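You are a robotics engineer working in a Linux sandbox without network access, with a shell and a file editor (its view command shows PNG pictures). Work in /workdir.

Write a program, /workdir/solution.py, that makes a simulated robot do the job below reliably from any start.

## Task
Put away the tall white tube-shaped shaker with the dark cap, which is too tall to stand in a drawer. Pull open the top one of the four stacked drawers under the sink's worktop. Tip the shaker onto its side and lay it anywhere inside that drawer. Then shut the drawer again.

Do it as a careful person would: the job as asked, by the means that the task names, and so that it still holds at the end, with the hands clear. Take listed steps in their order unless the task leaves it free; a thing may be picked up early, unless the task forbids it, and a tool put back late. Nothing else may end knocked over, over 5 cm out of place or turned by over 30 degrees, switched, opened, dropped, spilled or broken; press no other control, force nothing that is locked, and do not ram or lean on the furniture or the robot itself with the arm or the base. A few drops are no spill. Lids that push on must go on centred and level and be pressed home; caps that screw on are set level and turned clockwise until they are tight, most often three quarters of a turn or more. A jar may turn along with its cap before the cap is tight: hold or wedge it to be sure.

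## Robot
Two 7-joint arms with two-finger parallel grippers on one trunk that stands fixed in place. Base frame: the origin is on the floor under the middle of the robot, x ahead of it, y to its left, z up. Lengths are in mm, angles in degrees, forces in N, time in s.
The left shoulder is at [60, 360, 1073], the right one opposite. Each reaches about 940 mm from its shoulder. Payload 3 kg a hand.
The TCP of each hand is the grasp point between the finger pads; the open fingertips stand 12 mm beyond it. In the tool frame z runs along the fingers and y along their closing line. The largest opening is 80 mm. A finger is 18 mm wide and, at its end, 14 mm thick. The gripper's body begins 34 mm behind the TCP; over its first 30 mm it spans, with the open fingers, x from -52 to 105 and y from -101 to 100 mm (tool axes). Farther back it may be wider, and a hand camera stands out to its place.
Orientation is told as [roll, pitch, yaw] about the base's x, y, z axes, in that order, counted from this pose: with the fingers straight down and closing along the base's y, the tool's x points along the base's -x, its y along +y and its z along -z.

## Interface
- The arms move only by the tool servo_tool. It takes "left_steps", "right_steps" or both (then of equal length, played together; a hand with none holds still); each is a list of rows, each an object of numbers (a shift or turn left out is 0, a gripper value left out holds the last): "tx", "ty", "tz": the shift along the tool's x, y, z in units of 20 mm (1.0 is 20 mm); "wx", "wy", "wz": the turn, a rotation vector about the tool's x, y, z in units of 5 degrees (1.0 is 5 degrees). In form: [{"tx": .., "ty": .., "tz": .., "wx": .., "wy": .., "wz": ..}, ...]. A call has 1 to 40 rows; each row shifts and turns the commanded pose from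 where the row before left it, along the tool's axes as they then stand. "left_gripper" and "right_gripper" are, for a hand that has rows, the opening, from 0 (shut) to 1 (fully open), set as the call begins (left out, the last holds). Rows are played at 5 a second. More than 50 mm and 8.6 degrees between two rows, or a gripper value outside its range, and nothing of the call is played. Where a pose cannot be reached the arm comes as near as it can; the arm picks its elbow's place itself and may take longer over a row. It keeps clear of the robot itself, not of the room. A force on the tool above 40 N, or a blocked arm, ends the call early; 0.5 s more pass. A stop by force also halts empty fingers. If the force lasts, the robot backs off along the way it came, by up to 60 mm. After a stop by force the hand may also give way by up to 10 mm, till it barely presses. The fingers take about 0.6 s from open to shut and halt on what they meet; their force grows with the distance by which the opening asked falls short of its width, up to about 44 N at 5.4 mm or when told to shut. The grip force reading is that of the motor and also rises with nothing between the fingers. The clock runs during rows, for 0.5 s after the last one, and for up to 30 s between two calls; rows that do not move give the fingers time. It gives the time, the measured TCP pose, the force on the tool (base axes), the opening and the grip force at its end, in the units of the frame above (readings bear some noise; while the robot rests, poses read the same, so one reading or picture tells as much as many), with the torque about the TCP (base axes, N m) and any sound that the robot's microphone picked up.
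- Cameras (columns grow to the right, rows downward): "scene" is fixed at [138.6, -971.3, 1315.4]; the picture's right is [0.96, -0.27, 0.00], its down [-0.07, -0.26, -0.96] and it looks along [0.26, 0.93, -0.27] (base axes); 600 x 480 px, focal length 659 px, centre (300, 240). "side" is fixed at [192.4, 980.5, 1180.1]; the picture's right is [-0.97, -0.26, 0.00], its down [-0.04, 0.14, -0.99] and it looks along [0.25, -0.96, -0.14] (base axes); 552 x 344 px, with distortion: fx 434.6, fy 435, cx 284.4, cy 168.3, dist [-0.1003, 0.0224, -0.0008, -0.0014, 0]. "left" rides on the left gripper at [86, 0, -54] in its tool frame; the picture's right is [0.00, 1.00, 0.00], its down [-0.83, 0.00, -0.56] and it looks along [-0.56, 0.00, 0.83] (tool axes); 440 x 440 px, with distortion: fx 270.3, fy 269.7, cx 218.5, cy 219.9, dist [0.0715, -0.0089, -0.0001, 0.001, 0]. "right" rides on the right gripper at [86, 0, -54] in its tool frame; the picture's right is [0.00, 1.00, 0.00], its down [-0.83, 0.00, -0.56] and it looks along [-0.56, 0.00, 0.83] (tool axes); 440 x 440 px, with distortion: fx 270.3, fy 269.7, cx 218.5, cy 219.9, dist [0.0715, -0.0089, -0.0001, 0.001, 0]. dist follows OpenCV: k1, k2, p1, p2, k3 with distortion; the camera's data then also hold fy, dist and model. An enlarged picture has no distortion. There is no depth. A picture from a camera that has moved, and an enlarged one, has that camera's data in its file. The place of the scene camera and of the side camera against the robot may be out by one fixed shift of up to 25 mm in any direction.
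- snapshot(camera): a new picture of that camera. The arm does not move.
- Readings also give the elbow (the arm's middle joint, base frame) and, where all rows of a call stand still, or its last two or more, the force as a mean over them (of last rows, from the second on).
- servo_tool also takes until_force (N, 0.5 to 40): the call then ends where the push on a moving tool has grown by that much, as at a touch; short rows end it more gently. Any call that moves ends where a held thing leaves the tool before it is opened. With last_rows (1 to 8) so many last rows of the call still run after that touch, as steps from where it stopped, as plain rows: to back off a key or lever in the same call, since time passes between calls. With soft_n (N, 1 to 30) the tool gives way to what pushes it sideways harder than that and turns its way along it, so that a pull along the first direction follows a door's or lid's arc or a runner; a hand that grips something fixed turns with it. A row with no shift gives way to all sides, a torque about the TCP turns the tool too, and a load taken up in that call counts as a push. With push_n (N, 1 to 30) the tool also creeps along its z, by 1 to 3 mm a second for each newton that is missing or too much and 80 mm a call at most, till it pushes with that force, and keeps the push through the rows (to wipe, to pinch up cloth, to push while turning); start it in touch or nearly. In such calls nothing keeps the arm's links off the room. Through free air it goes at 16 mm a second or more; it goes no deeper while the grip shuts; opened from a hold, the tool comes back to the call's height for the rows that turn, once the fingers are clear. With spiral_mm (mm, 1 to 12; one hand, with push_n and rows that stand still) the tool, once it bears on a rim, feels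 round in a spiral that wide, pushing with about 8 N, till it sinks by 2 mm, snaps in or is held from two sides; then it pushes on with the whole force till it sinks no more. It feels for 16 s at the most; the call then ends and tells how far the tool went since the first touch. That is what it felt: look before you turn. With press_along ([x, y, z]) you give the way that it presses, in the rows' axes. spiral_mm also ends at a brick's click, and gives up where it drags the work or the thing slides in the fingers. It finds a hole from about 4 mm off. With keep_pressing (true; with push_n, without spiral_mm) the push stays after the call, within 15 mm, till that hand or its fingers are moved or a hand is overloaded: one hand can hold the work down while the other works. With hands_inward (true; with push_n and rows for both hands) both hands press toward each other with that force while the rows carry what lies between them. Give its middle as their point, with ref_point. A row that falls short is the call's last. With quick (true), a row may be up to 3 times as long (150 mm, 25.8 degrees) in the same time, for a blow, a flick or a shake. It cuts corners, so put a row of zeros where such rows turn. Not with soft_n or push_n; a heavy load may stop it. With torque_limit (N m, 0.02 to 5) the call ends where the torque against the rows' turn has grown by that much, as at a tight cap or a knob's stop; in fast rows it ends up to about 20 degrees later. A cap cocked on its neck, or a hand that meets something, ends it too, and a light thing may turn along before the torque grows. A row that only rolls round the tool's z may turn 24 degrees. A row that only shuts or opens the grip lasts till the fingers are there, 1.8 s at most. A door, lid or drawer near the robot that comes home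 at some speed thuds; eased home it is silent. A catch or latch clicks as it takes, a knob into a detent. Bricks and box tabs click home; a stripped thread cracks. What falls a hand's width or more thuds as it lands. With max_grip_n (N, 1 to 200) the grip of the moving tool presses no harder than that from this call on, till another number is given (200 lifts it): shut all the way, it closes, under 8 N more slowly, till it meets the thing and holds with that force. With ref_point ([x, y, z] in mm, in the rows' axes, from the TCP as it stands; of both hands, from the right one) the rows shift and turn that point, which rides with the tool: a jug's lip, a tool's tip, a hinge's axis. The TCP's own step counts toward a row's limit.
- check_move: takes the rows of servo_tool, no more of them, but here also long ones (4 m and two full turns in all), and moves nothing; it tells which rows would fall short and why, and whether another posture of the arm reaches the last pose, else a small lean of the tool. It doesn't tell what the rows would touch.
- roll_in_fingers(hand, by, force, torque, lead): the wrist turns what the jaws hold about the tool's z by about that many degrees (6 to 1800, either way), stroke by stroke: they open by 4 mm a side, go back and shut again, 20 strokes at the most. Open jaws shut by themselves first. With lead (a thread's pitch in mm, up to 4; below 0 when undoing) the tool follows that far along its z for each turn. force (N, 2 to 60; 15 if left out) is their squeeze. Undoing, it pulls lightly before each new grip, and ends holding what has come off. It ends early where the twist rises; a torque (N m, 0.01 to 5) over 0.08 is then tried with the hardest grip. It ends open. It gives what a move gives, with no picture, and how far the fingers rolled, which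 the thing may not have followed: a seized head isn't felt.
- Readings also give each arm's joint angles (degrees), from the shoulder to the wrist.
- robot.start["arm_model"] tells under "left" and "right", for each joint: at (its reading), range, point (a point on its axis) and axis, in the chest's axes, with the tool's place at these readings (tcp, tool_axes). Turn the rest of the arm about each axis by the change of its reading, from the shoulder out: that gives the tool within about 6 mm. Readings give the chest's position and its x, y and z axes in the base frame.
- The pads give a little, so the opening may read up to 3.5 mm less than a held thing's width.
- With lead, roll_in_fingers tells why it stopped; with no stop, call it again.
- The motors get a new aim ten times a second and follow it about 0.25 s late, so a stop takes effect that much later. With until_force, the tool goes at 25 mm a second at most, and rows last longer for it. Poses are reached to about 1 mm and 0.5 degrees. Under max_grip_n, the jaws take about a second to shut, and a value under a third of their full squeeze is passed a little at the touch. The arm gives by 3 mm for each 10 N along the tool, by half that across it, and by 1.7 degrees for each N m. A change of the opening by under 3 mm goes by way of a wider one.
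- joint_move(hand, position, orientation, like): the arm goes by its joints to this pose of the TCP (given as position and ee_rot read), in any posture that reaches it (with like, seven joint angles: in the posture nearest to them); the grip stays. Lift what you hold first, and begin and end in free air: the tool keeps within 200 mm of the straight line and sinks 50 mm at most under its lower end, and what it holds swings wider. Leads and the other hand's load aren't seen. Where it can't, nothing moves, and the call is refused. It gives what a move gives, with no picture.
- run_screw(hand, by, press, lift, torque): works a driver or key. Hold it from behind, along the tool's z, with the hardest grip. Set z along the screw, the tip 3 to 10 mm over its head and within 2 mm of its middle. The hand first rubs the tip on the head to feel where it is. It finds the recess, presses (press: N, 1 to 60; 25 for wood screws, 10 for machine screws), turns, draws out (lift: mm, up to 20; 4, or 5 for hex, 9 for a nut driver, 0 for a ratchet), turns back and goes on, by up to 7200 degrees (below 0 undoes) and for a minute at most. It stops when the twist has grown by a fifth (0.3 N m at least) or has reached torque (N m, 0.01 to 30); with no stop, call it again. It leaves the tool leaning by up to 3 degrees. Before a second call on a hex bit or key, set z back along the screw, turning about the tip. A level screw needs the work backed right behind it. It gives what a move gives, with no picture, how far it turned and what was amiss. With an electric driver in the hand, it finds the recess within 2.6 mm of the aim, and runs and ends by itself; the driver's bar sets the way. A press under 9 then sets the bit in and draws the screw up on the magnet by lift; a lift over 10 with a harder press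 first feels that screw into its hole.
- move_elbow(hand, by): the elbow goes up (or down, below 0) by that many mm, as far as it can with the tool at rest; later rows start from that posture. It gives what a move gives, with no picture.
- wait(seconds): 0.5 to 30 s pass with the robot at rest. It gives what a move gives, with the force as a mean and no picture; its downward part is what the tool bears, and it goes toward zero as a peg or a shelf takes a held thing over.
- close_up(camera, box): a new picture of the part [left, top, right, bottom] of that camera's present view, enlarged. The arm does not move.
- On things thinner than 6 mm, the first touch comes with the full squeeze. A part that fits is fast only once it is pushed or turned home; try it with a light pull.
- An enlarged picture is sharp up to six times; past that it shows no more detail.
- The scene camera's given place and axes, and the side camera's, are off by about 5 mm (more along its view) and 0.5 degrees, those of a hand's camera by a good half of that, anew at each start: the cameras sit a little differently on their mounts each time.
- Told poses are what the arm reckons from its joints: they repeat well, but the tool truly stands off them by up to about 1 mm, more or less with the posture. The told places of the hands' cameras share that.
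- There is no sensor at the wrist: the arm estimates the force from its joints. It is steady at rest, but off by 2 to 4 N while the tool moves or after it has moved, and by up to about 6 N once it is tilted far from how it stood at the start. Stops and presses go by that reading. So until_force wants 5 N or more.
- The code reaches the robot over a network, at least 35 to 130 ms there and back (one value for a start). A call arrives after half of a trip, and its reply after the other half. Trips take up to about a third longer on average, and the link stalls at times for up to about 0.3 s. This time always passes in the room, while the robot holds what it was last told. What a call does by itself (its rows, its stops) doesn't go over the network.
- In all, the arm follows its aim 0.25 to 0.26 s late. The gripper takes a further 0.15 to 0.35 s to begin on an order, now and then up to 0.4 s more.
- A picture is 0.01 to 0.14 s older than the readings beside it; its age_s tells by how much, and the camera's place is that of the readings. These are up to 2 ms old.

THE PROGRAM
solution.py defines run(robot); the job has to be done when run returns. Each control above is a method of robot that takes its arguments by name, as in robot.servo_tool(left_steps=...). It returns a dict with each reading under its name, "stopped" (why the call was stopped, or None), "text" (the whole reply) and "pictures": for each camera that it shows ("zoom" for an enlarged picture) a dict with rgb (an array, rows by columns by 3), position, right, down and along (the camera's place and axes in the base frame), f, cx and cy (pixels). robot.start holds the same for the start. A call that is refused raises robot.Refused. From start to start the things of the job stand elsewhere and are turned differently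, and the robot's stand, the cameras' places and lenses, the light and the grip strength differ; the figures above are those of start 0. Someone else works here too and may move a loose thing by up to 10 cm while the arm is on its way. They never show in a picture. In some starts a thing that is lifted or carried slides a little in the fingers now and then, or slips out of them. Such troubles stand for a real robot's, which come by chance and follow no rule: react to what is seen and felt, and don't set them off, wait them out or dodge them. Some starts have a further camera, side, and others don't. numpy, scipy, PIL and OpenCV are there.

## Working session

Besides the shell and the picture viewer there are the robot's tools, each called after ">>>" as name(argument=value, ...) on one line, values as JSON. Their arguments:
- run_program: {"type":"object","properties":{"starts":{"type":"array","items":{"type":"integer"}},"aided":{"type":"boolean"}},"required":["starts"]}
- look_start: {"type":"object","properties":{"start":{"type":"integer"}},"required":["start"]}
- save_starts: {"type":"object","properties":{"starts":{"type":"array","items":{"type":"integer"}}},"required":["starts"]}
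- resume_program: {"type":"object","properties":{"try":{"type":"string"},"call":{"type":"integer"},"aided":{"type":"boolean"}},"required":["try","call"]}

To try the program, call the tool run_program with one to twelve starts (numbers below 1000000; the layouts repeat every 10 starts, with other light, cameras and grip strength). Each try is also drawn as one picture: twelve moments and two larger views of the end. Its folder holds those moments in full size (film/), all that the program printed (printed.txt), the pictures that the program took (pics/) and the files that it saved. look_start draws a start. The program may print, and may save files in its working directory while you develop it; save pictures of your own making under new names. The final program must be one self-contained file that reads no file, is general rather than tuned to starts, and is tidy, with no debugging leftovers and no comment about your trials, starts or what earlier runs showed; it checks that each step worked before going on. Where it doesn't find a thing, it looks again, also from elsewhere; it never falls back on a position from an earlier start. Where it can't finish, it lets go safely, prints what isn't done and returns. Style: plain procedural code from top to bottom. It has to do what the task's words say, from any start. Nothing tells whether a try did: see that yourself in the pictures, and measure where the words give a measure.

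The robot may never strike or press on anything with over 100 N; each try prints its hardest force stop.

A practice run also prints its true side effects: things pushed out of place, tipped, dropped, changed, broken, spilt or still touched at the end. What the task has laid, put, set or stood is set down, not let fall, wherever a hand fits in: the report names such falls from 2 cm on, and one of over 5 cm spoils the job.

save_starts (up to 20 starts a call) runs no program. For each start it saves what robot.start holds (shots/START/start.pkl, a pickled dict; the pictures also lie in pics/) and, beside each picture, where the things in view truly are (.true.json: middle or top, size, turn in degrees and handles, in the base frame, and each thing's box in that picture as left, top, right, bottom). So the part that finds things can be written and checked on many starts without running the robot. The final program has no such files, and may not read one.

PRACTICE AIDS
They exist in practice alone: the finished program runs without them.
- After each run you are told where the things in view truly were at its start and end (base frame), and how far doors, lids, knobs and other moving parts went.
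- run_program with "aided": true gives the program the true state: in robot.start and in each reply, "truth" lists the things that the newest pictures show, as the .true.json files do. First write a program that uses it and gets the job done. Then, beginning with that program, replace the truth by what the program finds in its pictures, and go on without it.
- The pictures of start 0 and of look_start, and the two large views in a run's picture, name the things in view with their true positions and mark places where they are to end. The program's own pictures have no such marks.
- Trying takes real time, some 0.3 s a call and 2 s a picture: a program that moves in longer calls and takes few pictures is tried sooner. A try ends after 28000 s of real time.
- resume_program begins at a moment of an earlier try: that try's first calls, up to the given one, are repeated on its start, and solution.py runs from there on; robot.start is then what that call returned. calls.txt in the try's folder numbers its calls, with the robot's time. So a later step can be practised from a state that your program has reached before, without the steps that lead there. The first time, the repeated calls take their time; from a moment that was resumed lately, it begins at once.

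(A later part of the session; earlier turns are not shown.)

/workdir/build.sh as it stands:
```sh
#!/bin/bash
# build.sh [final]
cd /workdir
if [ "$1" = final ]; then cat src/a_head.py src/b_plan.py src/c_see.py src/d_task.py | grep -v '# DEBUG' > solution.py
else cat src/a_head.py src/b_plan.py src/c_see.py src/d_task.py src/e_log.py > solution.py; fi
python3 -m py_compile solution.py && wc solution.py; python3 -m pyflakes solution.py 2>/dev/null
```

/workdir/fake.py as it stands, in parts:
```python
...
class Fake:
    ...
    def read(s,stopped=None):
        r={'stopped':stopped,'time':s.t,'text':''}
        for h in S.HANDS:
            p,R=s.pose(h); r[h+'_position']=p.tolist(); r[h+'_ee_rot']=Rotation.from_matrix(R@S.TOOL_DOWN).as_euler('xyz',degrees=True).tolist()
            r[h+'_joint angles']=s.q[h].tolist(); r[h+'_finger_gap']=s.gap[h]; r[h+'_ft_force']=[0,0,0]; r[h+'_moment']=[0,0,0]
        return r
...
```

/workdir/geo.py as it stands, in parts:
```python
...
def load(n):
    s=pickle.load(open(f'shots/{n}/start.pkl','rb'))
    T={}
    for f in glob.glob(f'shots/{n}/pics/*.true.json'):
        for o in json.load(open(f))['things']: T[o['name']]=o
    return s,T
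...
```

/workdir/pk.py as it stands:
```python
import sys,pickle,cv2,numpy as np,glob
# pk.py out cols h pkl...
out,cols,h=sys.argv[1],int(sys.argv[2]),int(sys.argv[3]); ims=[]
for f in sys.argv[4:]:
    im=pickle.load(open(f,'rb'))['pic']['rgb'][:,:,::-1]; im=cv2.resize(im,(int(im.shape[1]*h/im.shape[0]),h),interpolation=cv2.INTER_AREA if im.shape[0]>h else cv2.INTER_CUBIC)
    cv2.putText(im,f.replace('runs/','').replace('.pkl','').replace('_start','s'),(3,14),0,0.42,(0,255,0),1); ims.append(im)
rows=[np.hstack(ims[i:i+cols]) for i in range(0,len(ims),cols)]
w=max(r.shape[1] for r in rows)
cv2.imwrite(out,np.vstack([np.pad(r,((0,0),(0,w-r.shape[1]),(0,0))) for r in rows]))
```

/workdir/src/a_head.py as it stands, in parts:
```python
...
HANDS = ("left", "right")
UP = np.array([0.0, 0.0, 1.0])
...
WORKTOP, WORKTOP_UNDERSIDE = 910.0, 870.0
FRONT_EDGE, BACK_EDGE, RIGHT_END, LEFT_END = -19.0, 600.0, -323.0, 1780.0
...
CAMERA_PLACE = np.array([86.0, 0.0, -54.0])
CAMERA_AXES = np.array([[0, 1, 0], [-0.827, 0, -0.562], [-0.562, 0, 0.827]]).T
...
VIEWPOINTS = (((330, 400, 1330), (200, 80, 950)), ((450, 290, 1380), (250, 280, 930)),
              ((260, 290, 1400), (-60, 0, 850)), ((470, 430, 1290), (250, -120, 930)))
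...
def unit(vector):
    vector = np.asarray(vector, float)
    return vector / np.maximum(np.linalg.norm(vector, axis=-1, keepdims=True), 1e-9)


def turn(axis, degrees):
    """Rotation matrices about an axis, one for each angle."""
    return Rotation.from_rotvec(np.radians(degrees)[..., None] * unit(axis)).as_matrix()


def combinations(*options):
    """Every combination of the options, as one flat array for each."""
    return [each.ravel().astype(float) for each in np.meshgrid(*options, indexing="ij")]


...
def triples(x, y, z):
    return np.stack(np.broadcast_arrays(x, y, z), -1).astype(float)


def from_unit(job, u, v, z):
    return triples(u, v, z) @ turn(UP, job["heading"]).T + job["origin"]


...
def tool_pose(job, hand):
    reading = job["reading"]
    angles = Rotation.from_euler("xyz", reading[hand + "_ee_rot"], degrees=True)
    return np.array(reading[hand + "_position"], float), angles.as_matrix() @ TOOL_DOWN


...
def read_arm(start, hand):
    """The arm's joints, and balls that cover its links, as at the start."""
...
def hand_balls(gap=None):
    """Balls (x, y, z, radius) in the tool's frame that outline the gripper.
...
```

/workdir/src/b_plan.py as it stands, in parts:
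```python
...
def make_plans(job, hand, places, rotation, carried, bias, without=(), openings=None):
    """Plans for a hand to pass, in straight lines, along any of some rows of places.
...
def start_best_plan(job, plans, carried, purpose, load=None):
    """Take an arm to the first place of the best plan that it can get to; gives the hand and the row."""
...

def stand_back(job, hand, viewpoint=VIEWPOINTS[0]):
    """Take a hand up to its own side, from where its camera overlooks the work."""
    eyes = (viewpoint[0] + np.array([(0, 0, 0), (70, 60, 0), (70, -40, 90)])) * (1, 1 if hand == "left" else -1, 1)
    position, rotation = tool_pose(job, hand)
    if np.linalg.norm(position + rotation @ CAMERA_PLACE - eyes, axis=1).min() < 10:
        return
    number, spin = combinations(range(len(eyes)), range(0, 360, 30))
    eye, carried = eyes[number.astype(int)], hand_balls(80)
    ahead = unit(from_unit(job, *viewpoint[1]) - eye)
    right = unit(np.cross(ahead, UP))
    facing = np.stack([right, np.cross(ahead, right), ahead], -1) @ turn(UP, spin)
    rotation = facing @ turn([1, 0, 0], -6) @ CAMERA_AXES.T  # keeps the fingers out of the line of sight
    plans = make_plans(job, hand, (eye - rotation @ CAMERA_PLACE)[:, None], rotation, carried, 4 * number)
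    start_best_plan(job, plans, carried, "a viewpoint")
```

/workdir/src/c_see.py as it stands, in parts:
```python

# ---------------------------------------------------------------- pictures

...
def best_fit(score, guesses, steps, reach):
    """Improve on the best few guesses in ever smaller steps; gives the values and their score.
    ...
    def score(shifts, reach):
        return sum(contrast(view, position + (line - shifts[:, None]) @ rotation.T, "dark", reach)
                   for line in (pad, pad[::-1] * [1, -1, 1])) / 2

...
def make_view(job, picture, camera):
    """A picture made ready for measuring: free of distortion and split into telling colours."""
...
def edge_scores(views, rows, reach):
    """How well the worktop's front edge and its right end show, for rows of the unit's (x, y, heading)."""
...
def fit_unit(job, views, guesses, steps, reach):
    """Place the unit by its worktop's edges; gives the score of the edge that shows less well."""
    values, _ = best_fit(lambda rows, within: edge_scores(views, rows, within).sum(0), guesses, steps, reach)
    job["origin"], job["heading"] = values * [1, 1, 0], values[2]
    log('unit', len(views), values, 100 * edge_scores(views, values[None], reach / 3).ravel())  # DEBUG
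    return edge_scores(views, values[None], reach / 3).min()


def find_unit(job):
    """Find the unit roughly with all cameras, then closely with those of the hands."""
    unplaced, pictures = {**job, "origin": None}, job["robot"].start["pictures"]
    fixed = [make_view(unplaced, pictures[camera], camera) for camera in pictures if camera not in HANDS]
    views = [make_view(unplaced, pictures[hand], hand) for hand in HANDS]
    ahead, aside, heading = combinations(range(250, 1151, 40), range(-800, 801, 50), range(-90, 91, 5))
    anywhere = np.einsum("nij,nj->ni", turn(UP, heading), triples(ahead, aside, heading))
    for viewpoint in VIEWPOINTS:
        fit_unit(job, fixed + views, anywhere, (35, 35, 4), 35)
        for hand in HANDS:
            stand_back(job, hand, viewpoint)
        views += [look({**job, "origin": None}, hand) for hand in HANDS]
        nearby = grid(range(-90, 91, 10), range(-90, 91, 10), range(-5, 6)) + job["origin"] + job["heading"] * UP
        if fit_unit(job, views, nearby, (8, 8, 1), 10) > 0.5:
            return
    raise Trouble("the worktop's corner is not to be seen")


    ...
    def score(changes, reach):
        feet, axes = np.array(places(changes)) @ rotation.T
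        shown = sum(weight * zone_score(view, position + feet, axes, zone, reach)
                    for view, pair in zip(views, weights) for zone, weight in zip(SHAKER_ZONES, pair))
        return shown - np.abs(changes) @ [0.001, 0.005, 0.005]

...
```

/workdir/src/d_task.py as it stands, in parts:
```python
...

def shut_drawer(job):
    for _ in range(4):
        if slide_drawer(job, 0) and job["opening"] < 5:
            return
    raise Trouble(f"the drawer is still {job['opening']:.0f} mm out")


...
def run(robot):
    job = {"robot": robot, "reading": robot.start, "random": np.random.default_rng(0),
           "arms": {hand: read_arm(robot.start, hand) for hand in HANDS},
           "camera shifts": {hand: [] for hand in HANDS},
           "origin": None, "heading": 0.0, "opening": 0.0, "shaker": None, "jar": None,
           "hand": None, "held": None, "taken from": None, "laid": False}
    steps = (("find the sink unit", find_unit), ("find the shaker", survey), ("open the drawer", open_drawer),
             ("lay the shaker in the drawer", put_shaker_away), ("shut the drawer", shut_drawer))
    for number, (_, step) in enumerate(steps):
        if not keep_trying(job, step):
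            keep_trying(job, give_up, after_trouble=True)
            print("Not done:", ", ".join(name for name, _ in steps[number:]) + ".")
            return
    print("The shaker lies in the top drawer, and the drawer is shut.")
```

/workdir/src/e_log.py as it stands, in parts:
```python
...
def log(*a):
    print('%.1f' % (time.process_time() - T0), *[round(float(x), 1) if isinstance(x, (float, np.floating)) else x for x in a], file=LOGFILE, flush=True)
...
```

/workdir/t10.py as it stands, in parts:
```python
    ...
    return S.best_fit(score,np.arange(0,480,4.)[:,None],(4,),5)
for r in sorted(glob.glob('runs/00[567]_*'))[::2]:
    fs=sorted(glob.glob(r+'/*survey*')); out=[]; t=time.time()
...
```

```bash
cd /workdir && cut -c1-230 runs/010_start20/log.txt | grep -v picture
```

```text
0.2 pads left [3.  1.1 1. ] 0.78
0.3 pads right [ 0.1 -2.1  2.7] 0.77
1.5 unit 4 [596.1 -32.    0.6] [208.9 104.2]
1.8 plan a viewpoint 1147 4.7 left 6 [  4.7 -48.4  -6.3 131.2  12.7  74.1 -38.4] True
2.0 plan a viewpoint 1174 9.8 right 7 [ 13.3 -43.5 -19.  126.6  21.6  81.8 -24.3] True
2.1 pads left [2.5 1.2 1. ] 0.85
2.2 pads right [-0.7 -1.3  3.3] 0.87
2.5 unit 4 [596.7 -29.6   0.2] [294.4 190. ]
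2.6 pads left [2.3 0.8 1. ] 0.85
2.6 pads right [-0.4 -1.2  3.1] 0.87
2.8 search orange 2 True 910.0 [205.7 -15.7 910. ] [  0.   0. 100.] 1.04
3.0 search yellow 2 True 910.0 [133.8 145.9 910. ] [  0.   0. 100.] 1.10
4.0 plan the knob 135 32.2 right 56 [  43.7   41.8    7.1  124.1 -121.4   81.4  -75.1] True
4.0    19.9 servo_tool right {'right_steps': 7, 'right_gripper': 0.75} [542.5 -21.8 800.8] gap 60.0 0.1 [0.8, 3.1, 0.3] 
4.0 pads right [ 0.2 -1.5  3.2] 0.68
4.1 knob seen right -0.0 -3.4 0.7 0.83
4.1    21.0 servo_tool right {'right_steps': 2} [562.5 -24.  798.4] gap 60.0 0.1 [0.2, 3.3, 1.2] 
4.1    22.9 servo_tool right {'right_steps': 3, 'until_force': 12} [596.9 -29.4 796.7] gap 60.0 0.0 [0.3, 4.4, 0.9] 
4.1    25.3 servo_tool right {'right_steps': 7, 'right_gripper': 0.0, 'soft_n': 6, 'max_grip_n': 24} [597.  -28.8 795.8] gap 33.8 21.6 [-1.7, 5.8, 1.1] 
4.1    28.0 servo_tool right {'right_steps': 11, 'soft_n': 8} [473.9 -28.8 795.9] gap 33.8 21.4 [1.7, -2.4, 0.2] 
4.1    30.4 servo_tool right {'right_steps': 9, 'until_force': 18} [447.3 -28.8 795.7] gap 33.8 22.0 [4.1, -1.1, -0.3] 
4.1    33.1 servo_tool right {'right_steps': 7, 'right_gripper': 0.75} [447.3 -28.8 795.7] gap 60.0 0.1 [-0.2, 2.7, -0.2] 
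4.1    34.5 servo_tool right {'right_steps': 4} [392.  -15.6 799.9] gap 60.0 0.1 [-0.1, 2.1, -0.7] 
4.2 pads right [-0.9 -1.2  3.4] 0.66
4.2 knob seen right -149.7 -154.2 2.5 0.87
4.2    37.0 servo_tool right {'right_steps': 7, 'right_gripper': 1.0} [392.1 -15.4 800. ] gap 79.9 0.0 [0.2, 2.7, -0.1] 
4.7 plan a viewpoint 437 16.8 right 5 [ 52.8 -69.8 -22.6 140.3 -32.8  71.3 -28.6] True
5.4 plan the knob 391 19.5 right 81 [  72.    24.3  -10.   145.  -113.3   61.5   -9. ] True
5.4    54.7 servo_tool right {'right_steps': 7, 'right_gripper': 0.75} [394.9 -30.7 815. ] gap 60.0 0.1 [-0.2, 2.1, 0.7] 
5.4 pads right [-0.  -2.1  2.9] 0.65
5.5 knob seen right -149.7 -154.7 1.9 0.76
5.5    55.8 servo_tool right {'right_steps': 2} [413.7 -29.3 808.1] gap 60.0 0.1 [-1.0, 1.5, -0.3] 
5.5    57.9 servo_tool right {'right_steps': 3, 'until_force': 12} [446.7 -29.7 795.5] gap 60.0 0.1 [-0.4, 2.3, -1.1] 
5.5    60.4 servo_tool right {'right_steps': 7, 'right_gripper': 0.0, 'soft_n': 6, 'max_grip_n': 24} [446.4 -28.1 795.7] gap 34.3 21.7 [-1.4, 5.8, -0.1] 
5.5    63.1 servo_tool right {'right_steps': 11, 'soft_n': 8} [322.8 -28.3 795.6] gap 34.3 21.7 [2.9, 7.3, -0.5] 
5.5    65.5 servo_tool right {'right_steps': 9, 'until_force': 18} [296.6 -28.3 795.5] gap 34.3 22.5 [3.9, 6.6, 0.2] 
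5.5    68.2 servo_tool right {'right_steps': 7, 'right_gripper': 0.75} [296.6 -28.3 795.5] gap 60.5 0.0 [-0.8, 1.7, 0.2] 
5.5    69.6 servo_tool right {'right_steps': 4} [242.9 -29.1 813.9] gap 60.5 0.0 [-0.7, 3.9, -0.1] 
5.6 pads right [ 0.6 -1.9  3.1] 0.70
5.6 knob seen right -299.5 -304.7 2.4 0.56
5.6    72.1 servo_tool right {'right_steps': 7, 'right_gripper': 1.0} [242.9 -28.7 813.8] gap 79.9 0.1 [0.5, 1.7, -0.5] 
5.9 plan a viewpoint 584 13.7 right 5 [ 76.7 -79.9 -26.2 137.8 -50.2  86.5 -14.2] True
5.9 pads left [2.8 1.  0.6] 0.84
6.0 pads right [-0.  -2.3  2.9] 0.84
6.2 search orange 2 True 910.0 [206.  -14.6 910. ] [  0.   0. 100.] 1.04
6.4 search yellow 2 True 910.0 [133.5 147.  910. ] [  0.   0. 100.] 1.21
7.5 plan the shaker 2224 14.0 left 517 [  6.3  17.4  -6.3 129.  120.6  73.   29.6] True
7.5 grasp left 210.0 1.0 0.0 90.0 [ 0.6 -0.8  0. ]
7.6 pads left [2.2 1.9 0.7] 0.91
7.7 search yellow 1 True 910.0 [135.1 147.8 910. ] [  0.   0. 100.] 0.85
7.7 pads right [-0.2 -2.4  2.7] 0.81
7.9 search orange 2 True 910.0 [206.5 -14.8 910. ] [  0.   0. 100.] 0.78
7.9    NEARERR [-0.  -1.2 -1.3] jar [ 3.2 -0.7]
7.9    88.5 servo_tool left {'left_steps': 6} [ 700.9  161.2 1000.4] gap 79.9 0.1 [-2.3, -0.6, -1.1] 
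8.0 pads left [2.2 2.2 0.4] 0.90
8.1 search yellow 1 True 910.0 [135.1 147.9 910. ] [  0.   0. 100.] 0.90
8.1 pads right [-0.3 -2.1  2.5] 0.85
8.3 search orange 2 True 910.0 [207.1 -14.7 910. ] [  0.   0. 100.] 0.55
8.3    NEARERR [-0.  -1.2 -1.4] jar [ 3.8 -0.5]
8.3    90.5 servo_tool left {'left_steps': 5} [730.9 121.6 999.9] gap 79.9 0.0 [-1.1, -0.5, -0.7] 
8.3    92.8 servo_tool left {'left_steps': 7, 'left_gripper': 0.0, 'max_grip_n': 200} [730.9 120.9 999.8] gap 52.6 21.5 [-0.5, -0.6, 0.3] 
8.3    94.2 servo_tool left {'left_steps': 4} [ 730.9  121.6 1030.5] gap 52.6 21.9 [-0.7, -0.6, 0.1] 
8.4    true move garlic powder shaker [731.0, 117.0, 994.0] [733.0, 119.0, 1025.0] 1
8.5 pads right [-0.1 -2.2  2.6] 0.85
8.8 in hand [-1.5  0.8  1.7] 0.58
8.8    held [-91.1   0.    5.4] [100.   0.  -3.]
8.8    true held [-89.5   0.4   4.2] [100.   -0.7  -1.1] HELDERR 3.0
10.7 plan the drawer 969 11.6 left 248 [ 45.9   8.2  -1.1 125.3  -1.2  45.1  35.7] True
10.7    true move garlic powder shaker [733.0, 119.0, 1025.0] [461.0, -32.0, 962.0] 91
10.8 pads right [-0.2 -2.2  2.6] 0.87
11.1 in hand [ 1.4 -2.  -2.5] 0.86
11.1    held [-89.9   0.   -0.5] [100.    0.    1.4]
11.1    true held [-89.9   0.2   3. ] [100.   -0.6  -0.3] HELDERR 3.5
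11.2    112.3 servo_tool left {'left_steps': 18, 'until_force': 8} [488.3 -29.7 789.2] gap 52.3 21.8 [0.9, 0.0, -1.7] stopped in row 18 (left hand): the force on the tool changed by as much as was asked; the 
11.2 lowered [ 1.1  0.4 -0.5] [-108.4    0.4  789.2] stopped in row 18 (left hand): the force on the tool changed by as much as was asked; the commanded pose now lies on the row's line, as far along as the tool got True
11.2    114.7 servo_tool left {'left_steps': 7, 'left_gripper': 1.0} [487.  -29.2 789.3] gap 79.9 0.1 [2.7, 0.2, -1.1] 
11.2    118.6 servo_tool left {'left_steps': 17} [454.9 -30.3 964. ] gap 79.9 0.1 [2.0, 0.4, -1.4] 
11.2    true move garlic powder shaker [461.0, -32.0, 962.0] [492.0, -33.0, 786.0] 90
11.2 pads left [ 9.   5.4 -3.9] 0.61
11.3 pads right [-0.1 -2.2  2.5] 0.87
12.0 search yellow 2 False 760.0 [-21.3 -17.3 787. ] [-98.7  16.    0. ] 1.56
12.3 plan a viewpoint 1130 9.9 left 5 [ 41.7 -54.9 -33.3 127.9  -2.5  76.4   1.2] True
12.8 plan the knob 35 153.7 left 11 [-41.8 -25.7 110.9 152.8 -30.1   9.5 102.8] True
12.8    136.3 servo_tool left {'left_steps': 7, 'left_gripper': 0.75} [269.6 -30.7 844. ] gap 60.0 0.1 [0.7, -1.2, -1.5] 
12.9 pads left [2.3 0.8 0.2] 0.64
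13.0 knob seen left -299.5 -301.2 2.2 0.89
13.0    137.5 servo_tool left {'left_steps': 2} [280.9 -29.8 826.2] gap 60.0 0.1 [0.3, -0.3, 0.2] 
13.0    139.6 servo_tool left {'left_steps': 3, 'until_force': 12} [297.6 -29.5 796.3] gap 60.0 0.2 [-3.6, 1.5, -1.0] 
13.0    142.2 servo_tool left {'left_steps': 7, 'left_gripper': 0.0, 'soft_n': 6, 'max_grip_n': 24} [298.4 -28.3 796.1] gap 34.3 21.9 [-0.7, 2.5, 0.1] 
13.0    144.9 servo_tool left {'left_steps': 11, 'soft_n': 8} [424.2 -28.5 796. ] gap 34.3 21.6 [-0.5, 3.1, 0.2] 
13.0    147.0 servo_tool left {'left_steps': 8, 'until_force': 18} [447.5 -28.4 796.3] gap 34.3 22.0 [-2.6, 4.6, -0.2] 
13.0    149.2 servo_tool left {'left_steps': 7, 'left_gripper': 0.75} [446.9 -29.7 796.1] gap 60.2 0.0 [0.0, -0.7, -0.3] 
13.0    150.6 servo_tool left {'left_steps': 4} [419.7 -29.8 843.5] gap 60.2 0.0 [-0.3, 0.0, -1.2] 
13.0    true move garlic powder shaker [492.0, -33.0, 786.0] [643.0, -33.0, 786.0] 90
13.1 pads left [2.  1.2 0.1] 0.63
13.2 knob seen left -150.4 -149.8 1.5 0.89
13.2    153.1 servo_tool left {'left_steps': 7, 'left_gripper': 1.0} [419.8 -29.8 843.4] gap 79.9 0.0 [-0.4, 0.2, -0.8] 
14.0 plan a viewpoint 899 16.9 left 3 [-126.9   80.4  129.9  140.    -6.3   64.1   55.5] True
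14.0 TROUBLE no clear way was found to the knob
14.1    167.2 wait right {'seconds': 3} [ 382.7 -313.3 1322.9] gap 79.9 0.0 [-1.5, 0.5, -0.7] 
14.1    169.2 servo_tool left {'left_steps': 7, 'left_gripper': 1.0} [ 419.8  396.  1282.1] gap 79.9 0.1 [0.3, -0.8, -0.1] 
14.1    170.7 servo_tool left {'left_steps': 5} [ 398.1  453.7 1315.3] gap 79.9 0.0 [0.1, -0.8, 0.6] 
14.4 plan a viewpoint 937 1.5 left 3 [-142.    64.3  134.4  139.6   15.4   65.7   37.4] True
14.4 TROUBLE no clear way was found to the knob
14.4    176.4 wait right {'seconds': 3} [ 382.7 -313.1 1322.9] gap 79.9 0.1 [-0.9, 0.7, -2.0] 
14.4 TROUBLE no clear way was found to the knob
14.5    179.9 wait right {'seconds': 3} [ 382.7 -313.1 1322.9] gap 79.9 0.2 [-0.9, 1.2, -2.1] 
14.5 TROUBLE no clear way was found to the knob
14.5    183.5 wait right {'seconds': 3} [ 382.7 -313.1 1322.9] gap 79.9 0.1 [-0.5, 1.5, -1.4] 
14.5 TROUBLE no clear way was found to the knob
14.5    187.1 wait right {'seconds': 3} [ 382.7 -313.1 1322.9] gap 79.9 0.0 [-0.6, 2.0, -1.2] 
14.5 TROUBLE no clear way was found to the knob
14.6    190.7 wait right {'seconds': 3} [ 382.7 -313.1 1322.9] gap 79.9 0.0 [-1.2, 2.0, -1.3] 
```

```bash
cd /workdir && python3 - <<'E'
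import pickle,glob
for r in sorted(glob.glob('runs/00[567]_*')):
    f=sorted(glob.glob(r+'/*log_*'))[0]; d=pickle.load(open(f,'rb'))['reading']
    print(r[-7:],d['left_gripper_force'],d['right_gripper_force'],end=' | ')
p='src/d_task.py'; s=open(p).read()
s=s.replace('''def shut_drawer(job):
''','''def shut_drawer(job):
    job["shaker"] = None  # it rides in the drawer, out of the arms' way
''')
open(p,'w').write(s)
E
./build.sh; cut -c1-200 runs/010_start28/log.txt | grep -v 'picture\|pads' | sed -n '1,75p'
```

```text
_start0 43.2 0.0 | _start1 35.9 0.0 | _start2 28.3 0.1 | _start3 29.4 0.2 | _start4 20.9 0.0 | _start5 33.5 0.1 | _start6 19.9 0.3 | _start7 25.5 0.0 | _start8 0.1 29.3 | _start9 28.2 0.0 | start10 18.2 0.1 | start11 22.6 0.0 | start12 31.9 0.0 | start13 43.2 0.0 | start14 22.6 0.0 | start15 19.4 0.1 | start16 21.5 0.0 | start17 34.2 0.0 | start18 0.2 39.0 | start19 39.0 0.0 |  1133  7089 55494 solution.py
1.5 unit 4 [543.5 -88.9 -44.2] [228.1  37.3]
1.8 plan a viewpoint 1110 7.6 left 5 [  2.4 -39.9 -12.8 124.4  30.4  90.2 -38.1] True
2.1 plan a viewpoint 1158 6.2 right 7 [  6.4 -41.6 -14.7 126.6  16.6  80.9 -11.9] True
2.5 unit 4 [543.7 -85.6 -44.9] [221.3  37.4]
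4.0 unit 6 [541.8 -89.8 -44.3] [361.3  74.4]
4.2 plan a viewpoint 1290 5.3 left 3 [  4.1 -23.7 -11.3 119.5  53.4  75.8  21.6] True
4.5 plan a viewpoint 1242 4.7 right 7 [  6.3 -19.2  -3.3 104.   21.2  78.8   0. ] True
5.0 unit 6 [635.3   5.8 -44.7] [405.2   3.3]
7.1 unit 8 [542.1 -88.9 -44.6] [495.4  75. ]
7.3 plan a viewpoint 1002 4.6 left 3 [  4.2 -45.9 -11.  128.4  37.6 102.6  29.5] True
7.5 plan a viewpoint 1120 4.4 right 7 [  6.8 -39.4   1.9 114.1  17.  107.5  -6.3] True
8.2 unit 8 [542.2 -87.6 -44.8] [558.1 149.1]
8.5 plan a viewpoint 1071 3.6 left 4 [  3.5 -34.3 -20.5 124.1  39.3  96.3 -19.2] True
8.7 plan a viewpoint 1161 3.8 right 7 [  5.7 -41.5 -14.2 126.5  16.9  81.1 -12.2] True
9.0 search orange 2 True 910.0 [204.7  40.6 910. ] [  0.   0. 100.] 0.93
9.2 search yellow 2 True 910.0 [239. 171. 910.] [  0.   0. 100.] 1.08
11.2 plan the knob 787 17.6 right 83 [ 70.9  52.5 -14.1 108.  -70.2  85.9 -22.7] True
11.2    40.6 servo_tool right {'right_steps': 7, 'right_gripper': 0.75} [503.3 -48.7 796.2] gap 59.9 0.1 [-1.8, 0.9, 0.0] 
11.3 knob seen right -0.0 -4.0 -0.2 0.68
11.3    41.8 servo_tool right {'right_steps': 2} [517.  -63.9 796. ] gap 59.9 0.0 [-2.5, 0.8, -0.6] 
11.3    43.8 servo_tool right {'right_steps': 3, 'until_force': 12} [542.2 -87.3 796.2] gap 59.9 0.1 [-2.8, 1.5, -1.2] 
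11.3    46.2 servo_tool right {'right_steps': 7, 'right_gripper': 0.0, 'soft_n': 6, 'max_grip_n': 24} [542.  -87.7 796.2] gap 34.4 25.5 [-4.0, -0.4, -0.5] 
11.3    48.7 servo_tool right {'right_steps': 9, 'soft_n': 8} [470.1 -15.7 796.1] gap 34.4 26.0 [1.0, -0.5, -1.7] 
11.3    51.1 servo_tool right {'right_steps': 9, 'until_force': 18} [452.2   2.2 796.2] gap 34.4 25.8 [-0.5, -2.0, 1.3] 
11.3    53.5 servo_tool right {'right_steps': 7, 'right_gripper': 0.75} [450.5   3.4 796.1] gap 60.3 0.0 [-2.5, 0.8, 0.5] 
11.3    55.0 servo_tool right {'right_steps': 4} [412.1  41.6 795.8] gap 60.3 0.0 [-3.3, 0.0, -1.5] 
11.4 knob seen right -127.1 -131.1 0.1 0.76
11.4    57.6 servo_tool right {'right_steps': 7, 'right_gripper': 1.0} [411.2  42.1 795.9] gap 79.9 0.0 [-2.2, 0.5, -1.5] 
11.6 plan a viewpoint 717 14.6 right 5 [ 74.8 -71.2 -27.4 133.5 -51.4  94.   -4.8] True
13.1 plan the knob 691 22.2 left 125 [ 21.8  38.6  -3.3 142.2 124.5  92.1 -89.4] True
13.1    74.3 servo_tool left {'left_steps': 7, 'left_gripper': 0.75} [437.5  55.2 796. ] gap 59.9 0.1 [0.4, 1.2, -0.1] 
13.2 knob seen left -127.1 -127.5 0.4 0.75
13.2    75.6 servo_tool left {'left_steps': 2} [443.7  34.9 795.9] gap 59.9 0.1 [0.1, 1.7, -1.2] 
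13.2    77.6 servo_tool left {'left_steps': 3, 'until_force': 12} [453.4   0.  796.1] gap 59.9 0.1 [-1.5, 1.3, -2.1] 
13.2    80.2 servo_tool left {'left_steps': 7, 'left_gripper': 0.0, 'soft_n': 6, 'max_grip_n': 24} [453.4   0.5 795.6] gap 33.7 26.0 [2.1, 1.3, 0.5] 
13.2    82.6 servo_tool left {'left_steps': 9, 'soft_n': 8} [380.6  73.1 795.4] gap 33.7 25.8 [5.8, 1.8, -5.0] 
13.2    85.1 servo_tool left {'left_steps': 9, 'until_force': 18} [363.5  90.4 795.5] gap 33.7 26.1 [6.7, 0.5, -6.3] 
13.2    88.0 servo_tool left {'left_steps': 7, 'left_gripper': 0.75} [363.5  90.5 795.5] gap 59.6 0.1 [0.6, 1.3, 0.0] 
13.2    89.4 servo_tool left {'left_steps': 4} [342.8 140.4 798.6] gap 59.6 0.0 [-0.1, 0.9, -0.6] 
13.4 knob seen left -254.2 -260.0 -0.3 0.80
13.4    92.3 servo_tool left {'left_steps': 7, 'left_gripper': 1.0} [343.  140.3 798.6] gap 79.5 0.1 [0.2, 0.5, -0.3] 
14.1 plan a viewpoint 1031 15.6 left 4 [-12.4 -31.7  -9.9 123.2  44.5 101.7 -24.2] True
14.4 search orange 2 True 910.0 [206.2  39.5 910. ] [  0.   0. 100.] 0.94
14.6 search yellow 2 True 910.0 [240.9 169.7 910. ] [  0.   0. 100.] 1.01
15.7 plan the shaker 2413 30.7 left 493 [  9.8  45.8  15.9  83.1 115.2  49.8  38.1] True
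15.7 grasp left 200.0 1.0 0.0 90.0 [ 0.4 -0.9  0. ]
15.8 search yellow 1 True 910.0 [241.1 171.5 910. ] [  0.   0. 100.] 0.84
16.1 search orange 2 True 910.0 [206.   37.3 910. ] [  0.   0. 100.] 0.82
16.1    NEARERR [-0.  -1.5 -2.9] jar [-0.3 -1.3]
16.1    111.7 servo_tool left {'left_steps': 5} [813.4 -88.1 998.8] gap 79.5 0.0 [-0.6, 0.4, -0.3] 
16.2 search yellow 1 True 910.0 [241.8 170.9 910. ] [  0.   0. 100.] 0.75
16.5 search orange 2 True 910.0 [204.1  38.1 910. ] [  0.   0. 100.] 0.54
16.5    NEARERR [-0.  -1.2 -2. ] jar [-1.1  0.6]
16.5    113.9 servo_tool left {'left_steps': 5} [ 833.  -134.8 1000.2] gap 79.5 0.1 [0.5, 1.7, 0.7] 
16.5    116.3 servo_tool left {'left_steps': 7, 'left_gripper': 0.0, 'max_grip_n': 200} [ 832.8 -135.3 1000.4] gap 52.5 25.6 [0.3, 1.6, -0.3] 
16.5    117.8 servo_tool left {'left_steps': 4} [ 832.8 -135.3 1030.4] gap 52.5 26.0 [-0.5, 0.6, -1.7] 
16.5    true move garlic powder shaker [834.0, -139.0, 994.0] [834.0, -139.0, 1024.0] 0
16.9 in hand [ 0.8  0.2 -0.7] 0.86
16.9    held [-89.6   0.    1. ] [100.    0.    1.2]
16.9    true held [-90.4   0.4   3.9] [100.  -0.  -0.] HELDERR 3.0
19.2 plan the drawer 1332 73.0 left 248 [ 27.7   4.8  14.7 129.8  -1.2  46.2  33.2] True
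19.2    true move garlic powder shaker [834.0, -139.0, 1024.0] [455.0, 5.0, 961.0] 89
19.7 in hand [-0.  -1.3  0.4] 0.77
19.7    held [-89.6   0.    0.3] [100.    0.    0.5]
19.7    true held [-90.8   1.5   2.9] [100.   -0.7  -0.3] HELDERR 3.2
19.7    137.9 servo_tool left {'left_steps': 19, 'until_force': 8} [470.  -16.3 789.6] gap 52.5 25.7 [-0.1, -1.4, 0.7] stopped in row 19 (left hand): the force on the tool changed by as much as was as
19.7 lowered [ 0.3 -0.7  0.5] [-101.5   -0.2  789.6] stopped in row 19 (left hand): the force on the tool changed by as much as was asked; the commanded pose now lies on the row's line, as far along a
19.7    140.3 servo_tool left {'left_steps': 7, 'left_gripper': 1.0} [470.  -16.3 789.6] gap 79.5 0.0 [-0.4, -1.8, 0.8] 
19.7    144.5 servo_tool left {'left_steps': 17} [448.4   5.8 965. ] gap 79.5 0.1 [-0.8, 1.4, -0.8] 
19.8    true move garlic powder shaker [455.0, 5.0, 961.0] [475.0, -23.0, 786.0] 90
20.6 search yellow 2 False 760.0 [-23.7  45.  787. ] [-98.5  17.4   0. ] 1.40
20.9 plan a viewpoint 1063 10.8 left 6 [ 27.3 -54.4 -18.9 131.9   6.5  75.3 -42.1] True
21.7 plan the knob 545 26.4 left 126 [ 21.6  39.  -16.8 150.6 102.2 102.  -95.8] True
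21.8    162.2 servo_tool left {'left_steps': 7, 'left_gripper': 0.75} [357.  146.1 796.5] gap 59.6 0.1 [-0.4, 1.1, -0.6] 
21.9 knob seen left -254.2 -266.4 2.2 0.69
```

```bash
cd /workdir && cat > off.py <<'E'
import types,pickle,glob,numpy as np,cv2,time,warnings,sys,os,copy
np.set_printoptions(precision=1,suppress=True,linewidth=200)
S=types.ModuleType('S'); exec(compile(''.join(l for f in ('a_head.py','b_plan.py','c_see.py','d_task.py') for l in open('/workdir/src/'+f) if '# DEBUG' not in l),'S','exec'),S.__dict__)
def true_unit(T):
    d=T['top sink unit drawer']; a=np.array(d['axis']); o=np.array(d['handles'][0])-a*d.get('now',0)
    return np.array([o[0],o[1],np.degrees(np.arctan2(-a[1],-a[0]))])
def lp(f):
    d=pickle.load(open(f,'rb')); job=dict(d['job']); job['reading']=d['reading']; job.setdefault('camera shifts',{h:[] for h in S.HANDS}); return d,job
def lv(f):
    d,j=lp(f); return d,j,S.make_view(j,d['pic'],d['cam'])
def draw(pic,view,lines,k=2):
    K=np.array([[pic['f'],0,pic['cx']],[0,pic.get('fy',pic['f']),pic['cy']],[0,0,1]])
    im=cv2.undistort(pic['rgb'],K,np.array(pic.get('dist',np.zeros(5)),float))[:,:,::-1].copy()
    im[view['depth']<250]=im[view['depth']<250]//2+np.array([60,0,0],np.uint8)
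    im=cv2.resize(im,None,fx=k,fy=k,interpolation=cv2.INTER_CUBIC)
    for l in lines:
        p=(l.reshape(-1,3)-view['eye'])@view['matrix'].T
        if (p[:,2]>1).all(): cv2.polylines(im,[(((p[:,:2]/p[:,2:])+.5)*k*16-8).astype(np.int32)],False,(0,0,255),1,cv2.LINE_AA,4)
    return im
E
cat > t11.py <<'E'
from off import *
import geo
a,b,h=S.combinations(range(250,1151,40),range(-800,801,50),range(-90,91,5))
G=np.einsum("nij,nj->ni",S.turn(S.UP,h),S.triples(a,b,h))
for n in map(int,sys.argv[1:]):
    s,T=geo.load(n)
    job={'reading':s,'arms':{h:S.read_arm(s,h) for h in S.HANDS},'origin':None,'camera shifts':{h:[] for h in S.HANDS}}
    views=[S.make_view(job,p,c) for c,p in s['pictures'].items()]; out=[len(views)]; tr=true_unit(T)
    for w in (0,2):
        def f(x,r):
            m=S.edge_scores(views,x,r); return m.sum(0)+w*m.min(0)
        val,sc=S.best_fit(f,G,(35,35,4),35)
        far=(np.linalg.norm(G[:,:2]-tr[:2],axis=1)>230)|(abs(G[:,2]-tr[2])>18)
        v2,s2=S.best_fit(f,G[far],(35,35,4),35)
        out+=[(val-tr).round(),'%.2f'%sc,'alt',(v2-tr).round(),'%.2f'%s2,'|']
    print(n,*out)
E
OMP_NUM_THREADS=1 python3 t11.py 0 1 2 3 4 5 6 7 8 9 > /tmp/a & OMP_NUM_THREADS=1 python3 t11.py 10 11 12 13 14 15 16 17 18 19 > /tmp/b; wait; cat /tmp/a /tmp/b; python3 pk.py v/a.png 4 330 runs/010_start28/0[1-8]_*.pkl
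```

```text
0 4 [ 0.  2. -0.] 2.90 alt [ -0. 167.  -0.] 2.22 | [ 0.  2. -0.] 3.96 alt [ 15. 500. -10.] 2.69 |
1 4 [3. 1. 0.] 2.83 alt [  3. 253.  -0.] 2.45 | [ 3.  3. -0.] 4.04 alt [  4. 251.  -0.] 3.62 |
2 4 [1. 0. 1.] 2.34 alt [ 177. -169.    0.] 1.79 | [3. 1. 1.] 3.09 alt [-17.  44. -10.] 1.96 |
3 4 [-0.  4.  0.] 2.43 alt [ 71. 104.  31.] 1.28 | [0. 3. 0.] 4.79 alt [ 35. 214.   7.] 1.94 |
4 4 [ 3. -1. -0.] 4.01 alt [306. 141. -89.] 3.59 | [ 4. -1. -0.] 6.46 alt [ 32. -26.  10.] 3.61 |
5 4 [-8.  2.  0.] 1.78 alt [ 121. -119.    1.] 1.43 | [-5. -1.  0.] 2.20 alt [-84. 276. -35.] 1.71 |
6 4 [-3.  4. -0.] 3.09 alt [  -2. -242.    0.] 1.85 | [-3.  4. -0.] 5.27 alt [ -7. 236.   3.] 2.23 |
7 4 [11. -1.  0.] 4.32 alt [ 11. 242.  -0.] 2.98 | [11. -1. -0.] 6.35 alt [ 12. 682.  -0.] 3.60 |
8 4 [-12. -19.  -0.] 3.00 alt [141. 134.   0.] 2.55 | [-12. -18.  -0.] 4.01 alt [142. 137.   0.] 2.72 |
9 4 [ 4. -3. -0.] 4.02 alt [  5. 316.  -1.] 2.29 | [ 4. -3. -0.] 7.44 alt [  5. 324.  -5.] 3.56 |
10 4 [3. 1. 0.] 3.11 alt [   3. -191.    0.] 2.09 | [2. 1. 0.] 4.96 alt [-42.  57. -11.] 2.11 |
11 4 [ 6. -3.  0.] 4.25 alt [  5. 242.  -0.] 3.67 | [ 5. -2.  0.] 5.46 alt [  5. 241.  -0.] 4.68 |
12 4 [-6.  1.  0.] 3.09 alt [ 157. -159.    0.] 2.19 | [-6.  1.  0.] 4.68 alt [-211.  199.    1.] 2.56 |
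13 4 [-1.  3. -0.] 3.31 alt [ -1. 249.   0.] 2.55 | [-0.  3.  0.] 4.67 alt [  6. 228.   3.] 3.08 |
14 4 [ 4.  1. -0.] 3.09 alt [  5. 248.  -0.] 2.49 | [ 3.  1. -0.] 3.87 alt [  4. 248.  -0.] 3.18 |
15 4 [-5.  4. -0.] 2.37 alt [-101.  101.   -0.] 1.89 | [-4.  3.  0.] 3.39 alt [-33. 250. -31.] 2.14 |
16 4 [-2.  0. -0.] 2.35 alt [ -1. 235.   0.] 1.82 | [-3.  3. -1.] 3.41 alt [ -6. 224.   3.] 2.50 |
17 4 [-8. -1.  1.] 2.50 alt [275. 183. -84.] 2.17 | [-8. -1.  1.] 3.39 alt [ -3. 676.  -3.] 2.58 |
18 4 [-6. -3. -0.] 2.26 alt [247. 247.   0.] 1.94 | [-8.  1. -1.] 3.05 alt [365. 362.   0.] 2.80 |
19 4 [-2. -1.  0.] 3.74 alt [ -1. 289.   1.] 2.83 | [-3. -0. -0.] 5.64 alt [ -1. 289.   1.] 4.11 |
```

View /workdir/v/a.png

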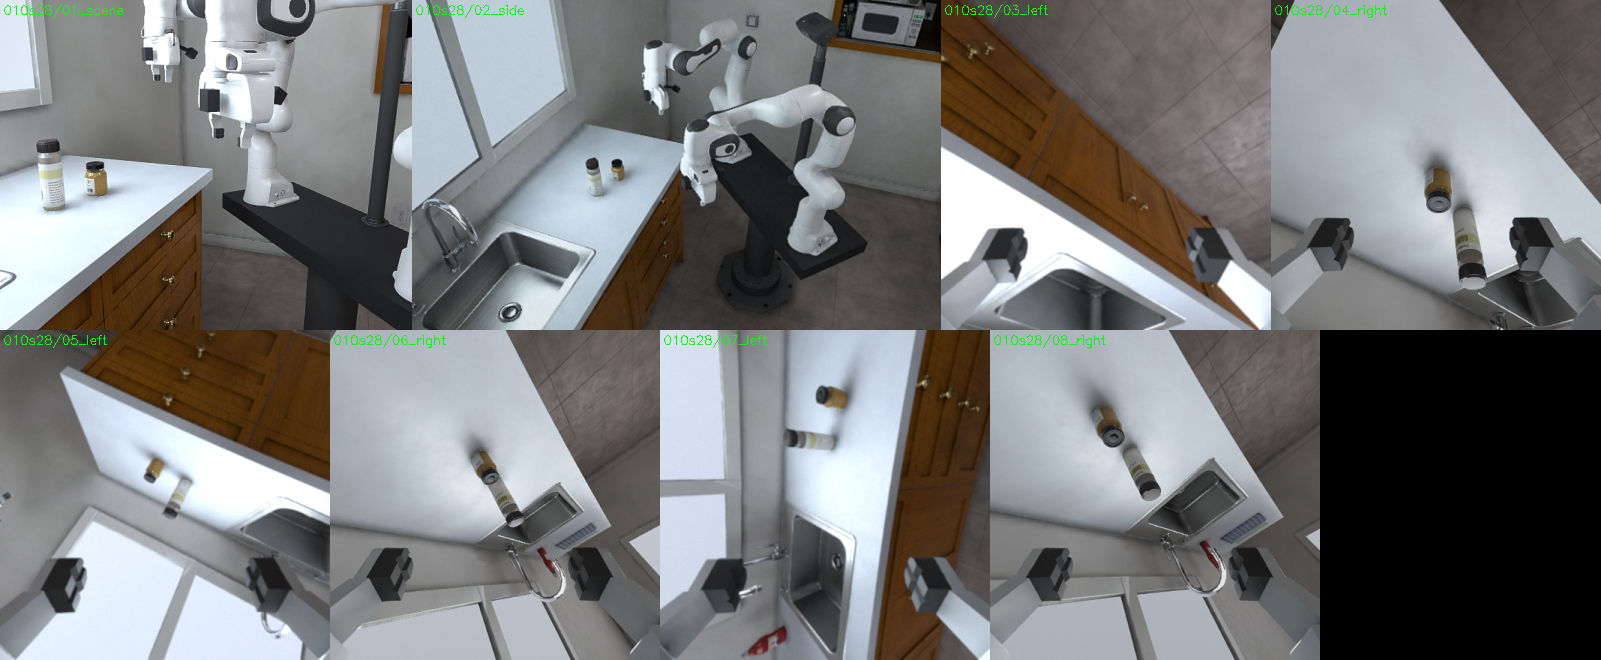

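```bash
cd /workdir && python3 - <<'E'
p='src/c_see.py'; s=open(p).read()
s=s.replace('''    values, _ = best_fit(lambda rows, within: edge_scores(views, rows, within).sum(0), guesses, steps, reach)
''','''    def score(rows, within):
        marks = edge_scores(views, rows, within)
        return marks.sum(0) + 2 * marks.min(0)

    values, _ = best_fit(score, guesses, steps, reach)
''')
s=s.replace('''    for viewpoint in VIEWPOINTS:
        fit_unit(job, fixed + views, anywhere, (35, 35, 4), 35)
        for hand in HANDS:
            stand_back(job, hand, viewpoint)
''','''    for eye, _ in VIEWPOINTS:
        fit_unit(job, fixed + views, anywhere, (35, 35, 4), 35)
        for hand in HANDS:
            stand_back(job, hand, (eye, (100, RIGHT_END + 160, WORKTOP)))
''')
open(p,'w').write(s)
p='src/b_plan.py'; s=open(p).read()
i=s.index('def stand_back')
s=s[:i]+'''def stand_back(job, hand, viewpoint=VIEWPOINTS[0]):
    """Take a hand up to its own side, from where its camera overlooks the work, unless it is there."""
    eyes = (viewpoint[0] + np.array([(0, 0, 0), (70, 60, 0), (70, -40, 90)])) * (1, 1 if hand == "left" else -1, 1)
    number, spin = combinations(range(len(eyes)), range(0, 360, 30))
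    eye, carried = eyes[number.astype(int)], hand_balls(80)
    ahead = unit(from_unit(job, *viewpoint[1]) - eye)
    right = unit(np.cross(ahead, UP))
    facing = np.stack([right, np.cross(ahead, right), ahead], -1) @ turn(UP, spin)
    rotation = facing @ turn([1, 0, 0], -6) @ CAMERA_AXES.T  # keeps the fingers out of the line of sight
    position, (here, turned) = eye - rotation @ CAMERA_PLACE, tool_pose(job, hand)
    if (np.linalg.norm(position - here, axis=1) + 100 * np.abs(rotation - turned).max((1, 2))).min() > 12:
        start_best_plan(job, make_plans(job, hand, position[:, None], rotation, carried, 4 * number), carried, "a viewpoint")
'''
open(p,'w').write(s)
E
./build.sh
cat > rep.sh <<'E'
#!/bin/bash
# rep.sh run-prefix : the telling lines of the logs
for d in /workdir/runs/$1*; do echo "== $(basename $d)"; grep -E 'TROUBLE|unit [0-9]|HELDERR|NEARERR|knob seen|lowered|grasp|in hand|search yellow|true move must' $d/log.txt | cut -c1-${2:-110} | sed 's/  */ /g; s/stopped in row.*//' | cut -d' ' -f2- | tr '\n' ';' | sed 's/\[ *0\. 0\. 100\.\]//g; s/search yellow/S/g; s/True 910.0//g; s/knob seen/K/g; s/ 910\. *\]/]/g'; echo; done
E
chmod +x rep.sh
```

```text
 1135  7109 55618 solution.py
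```

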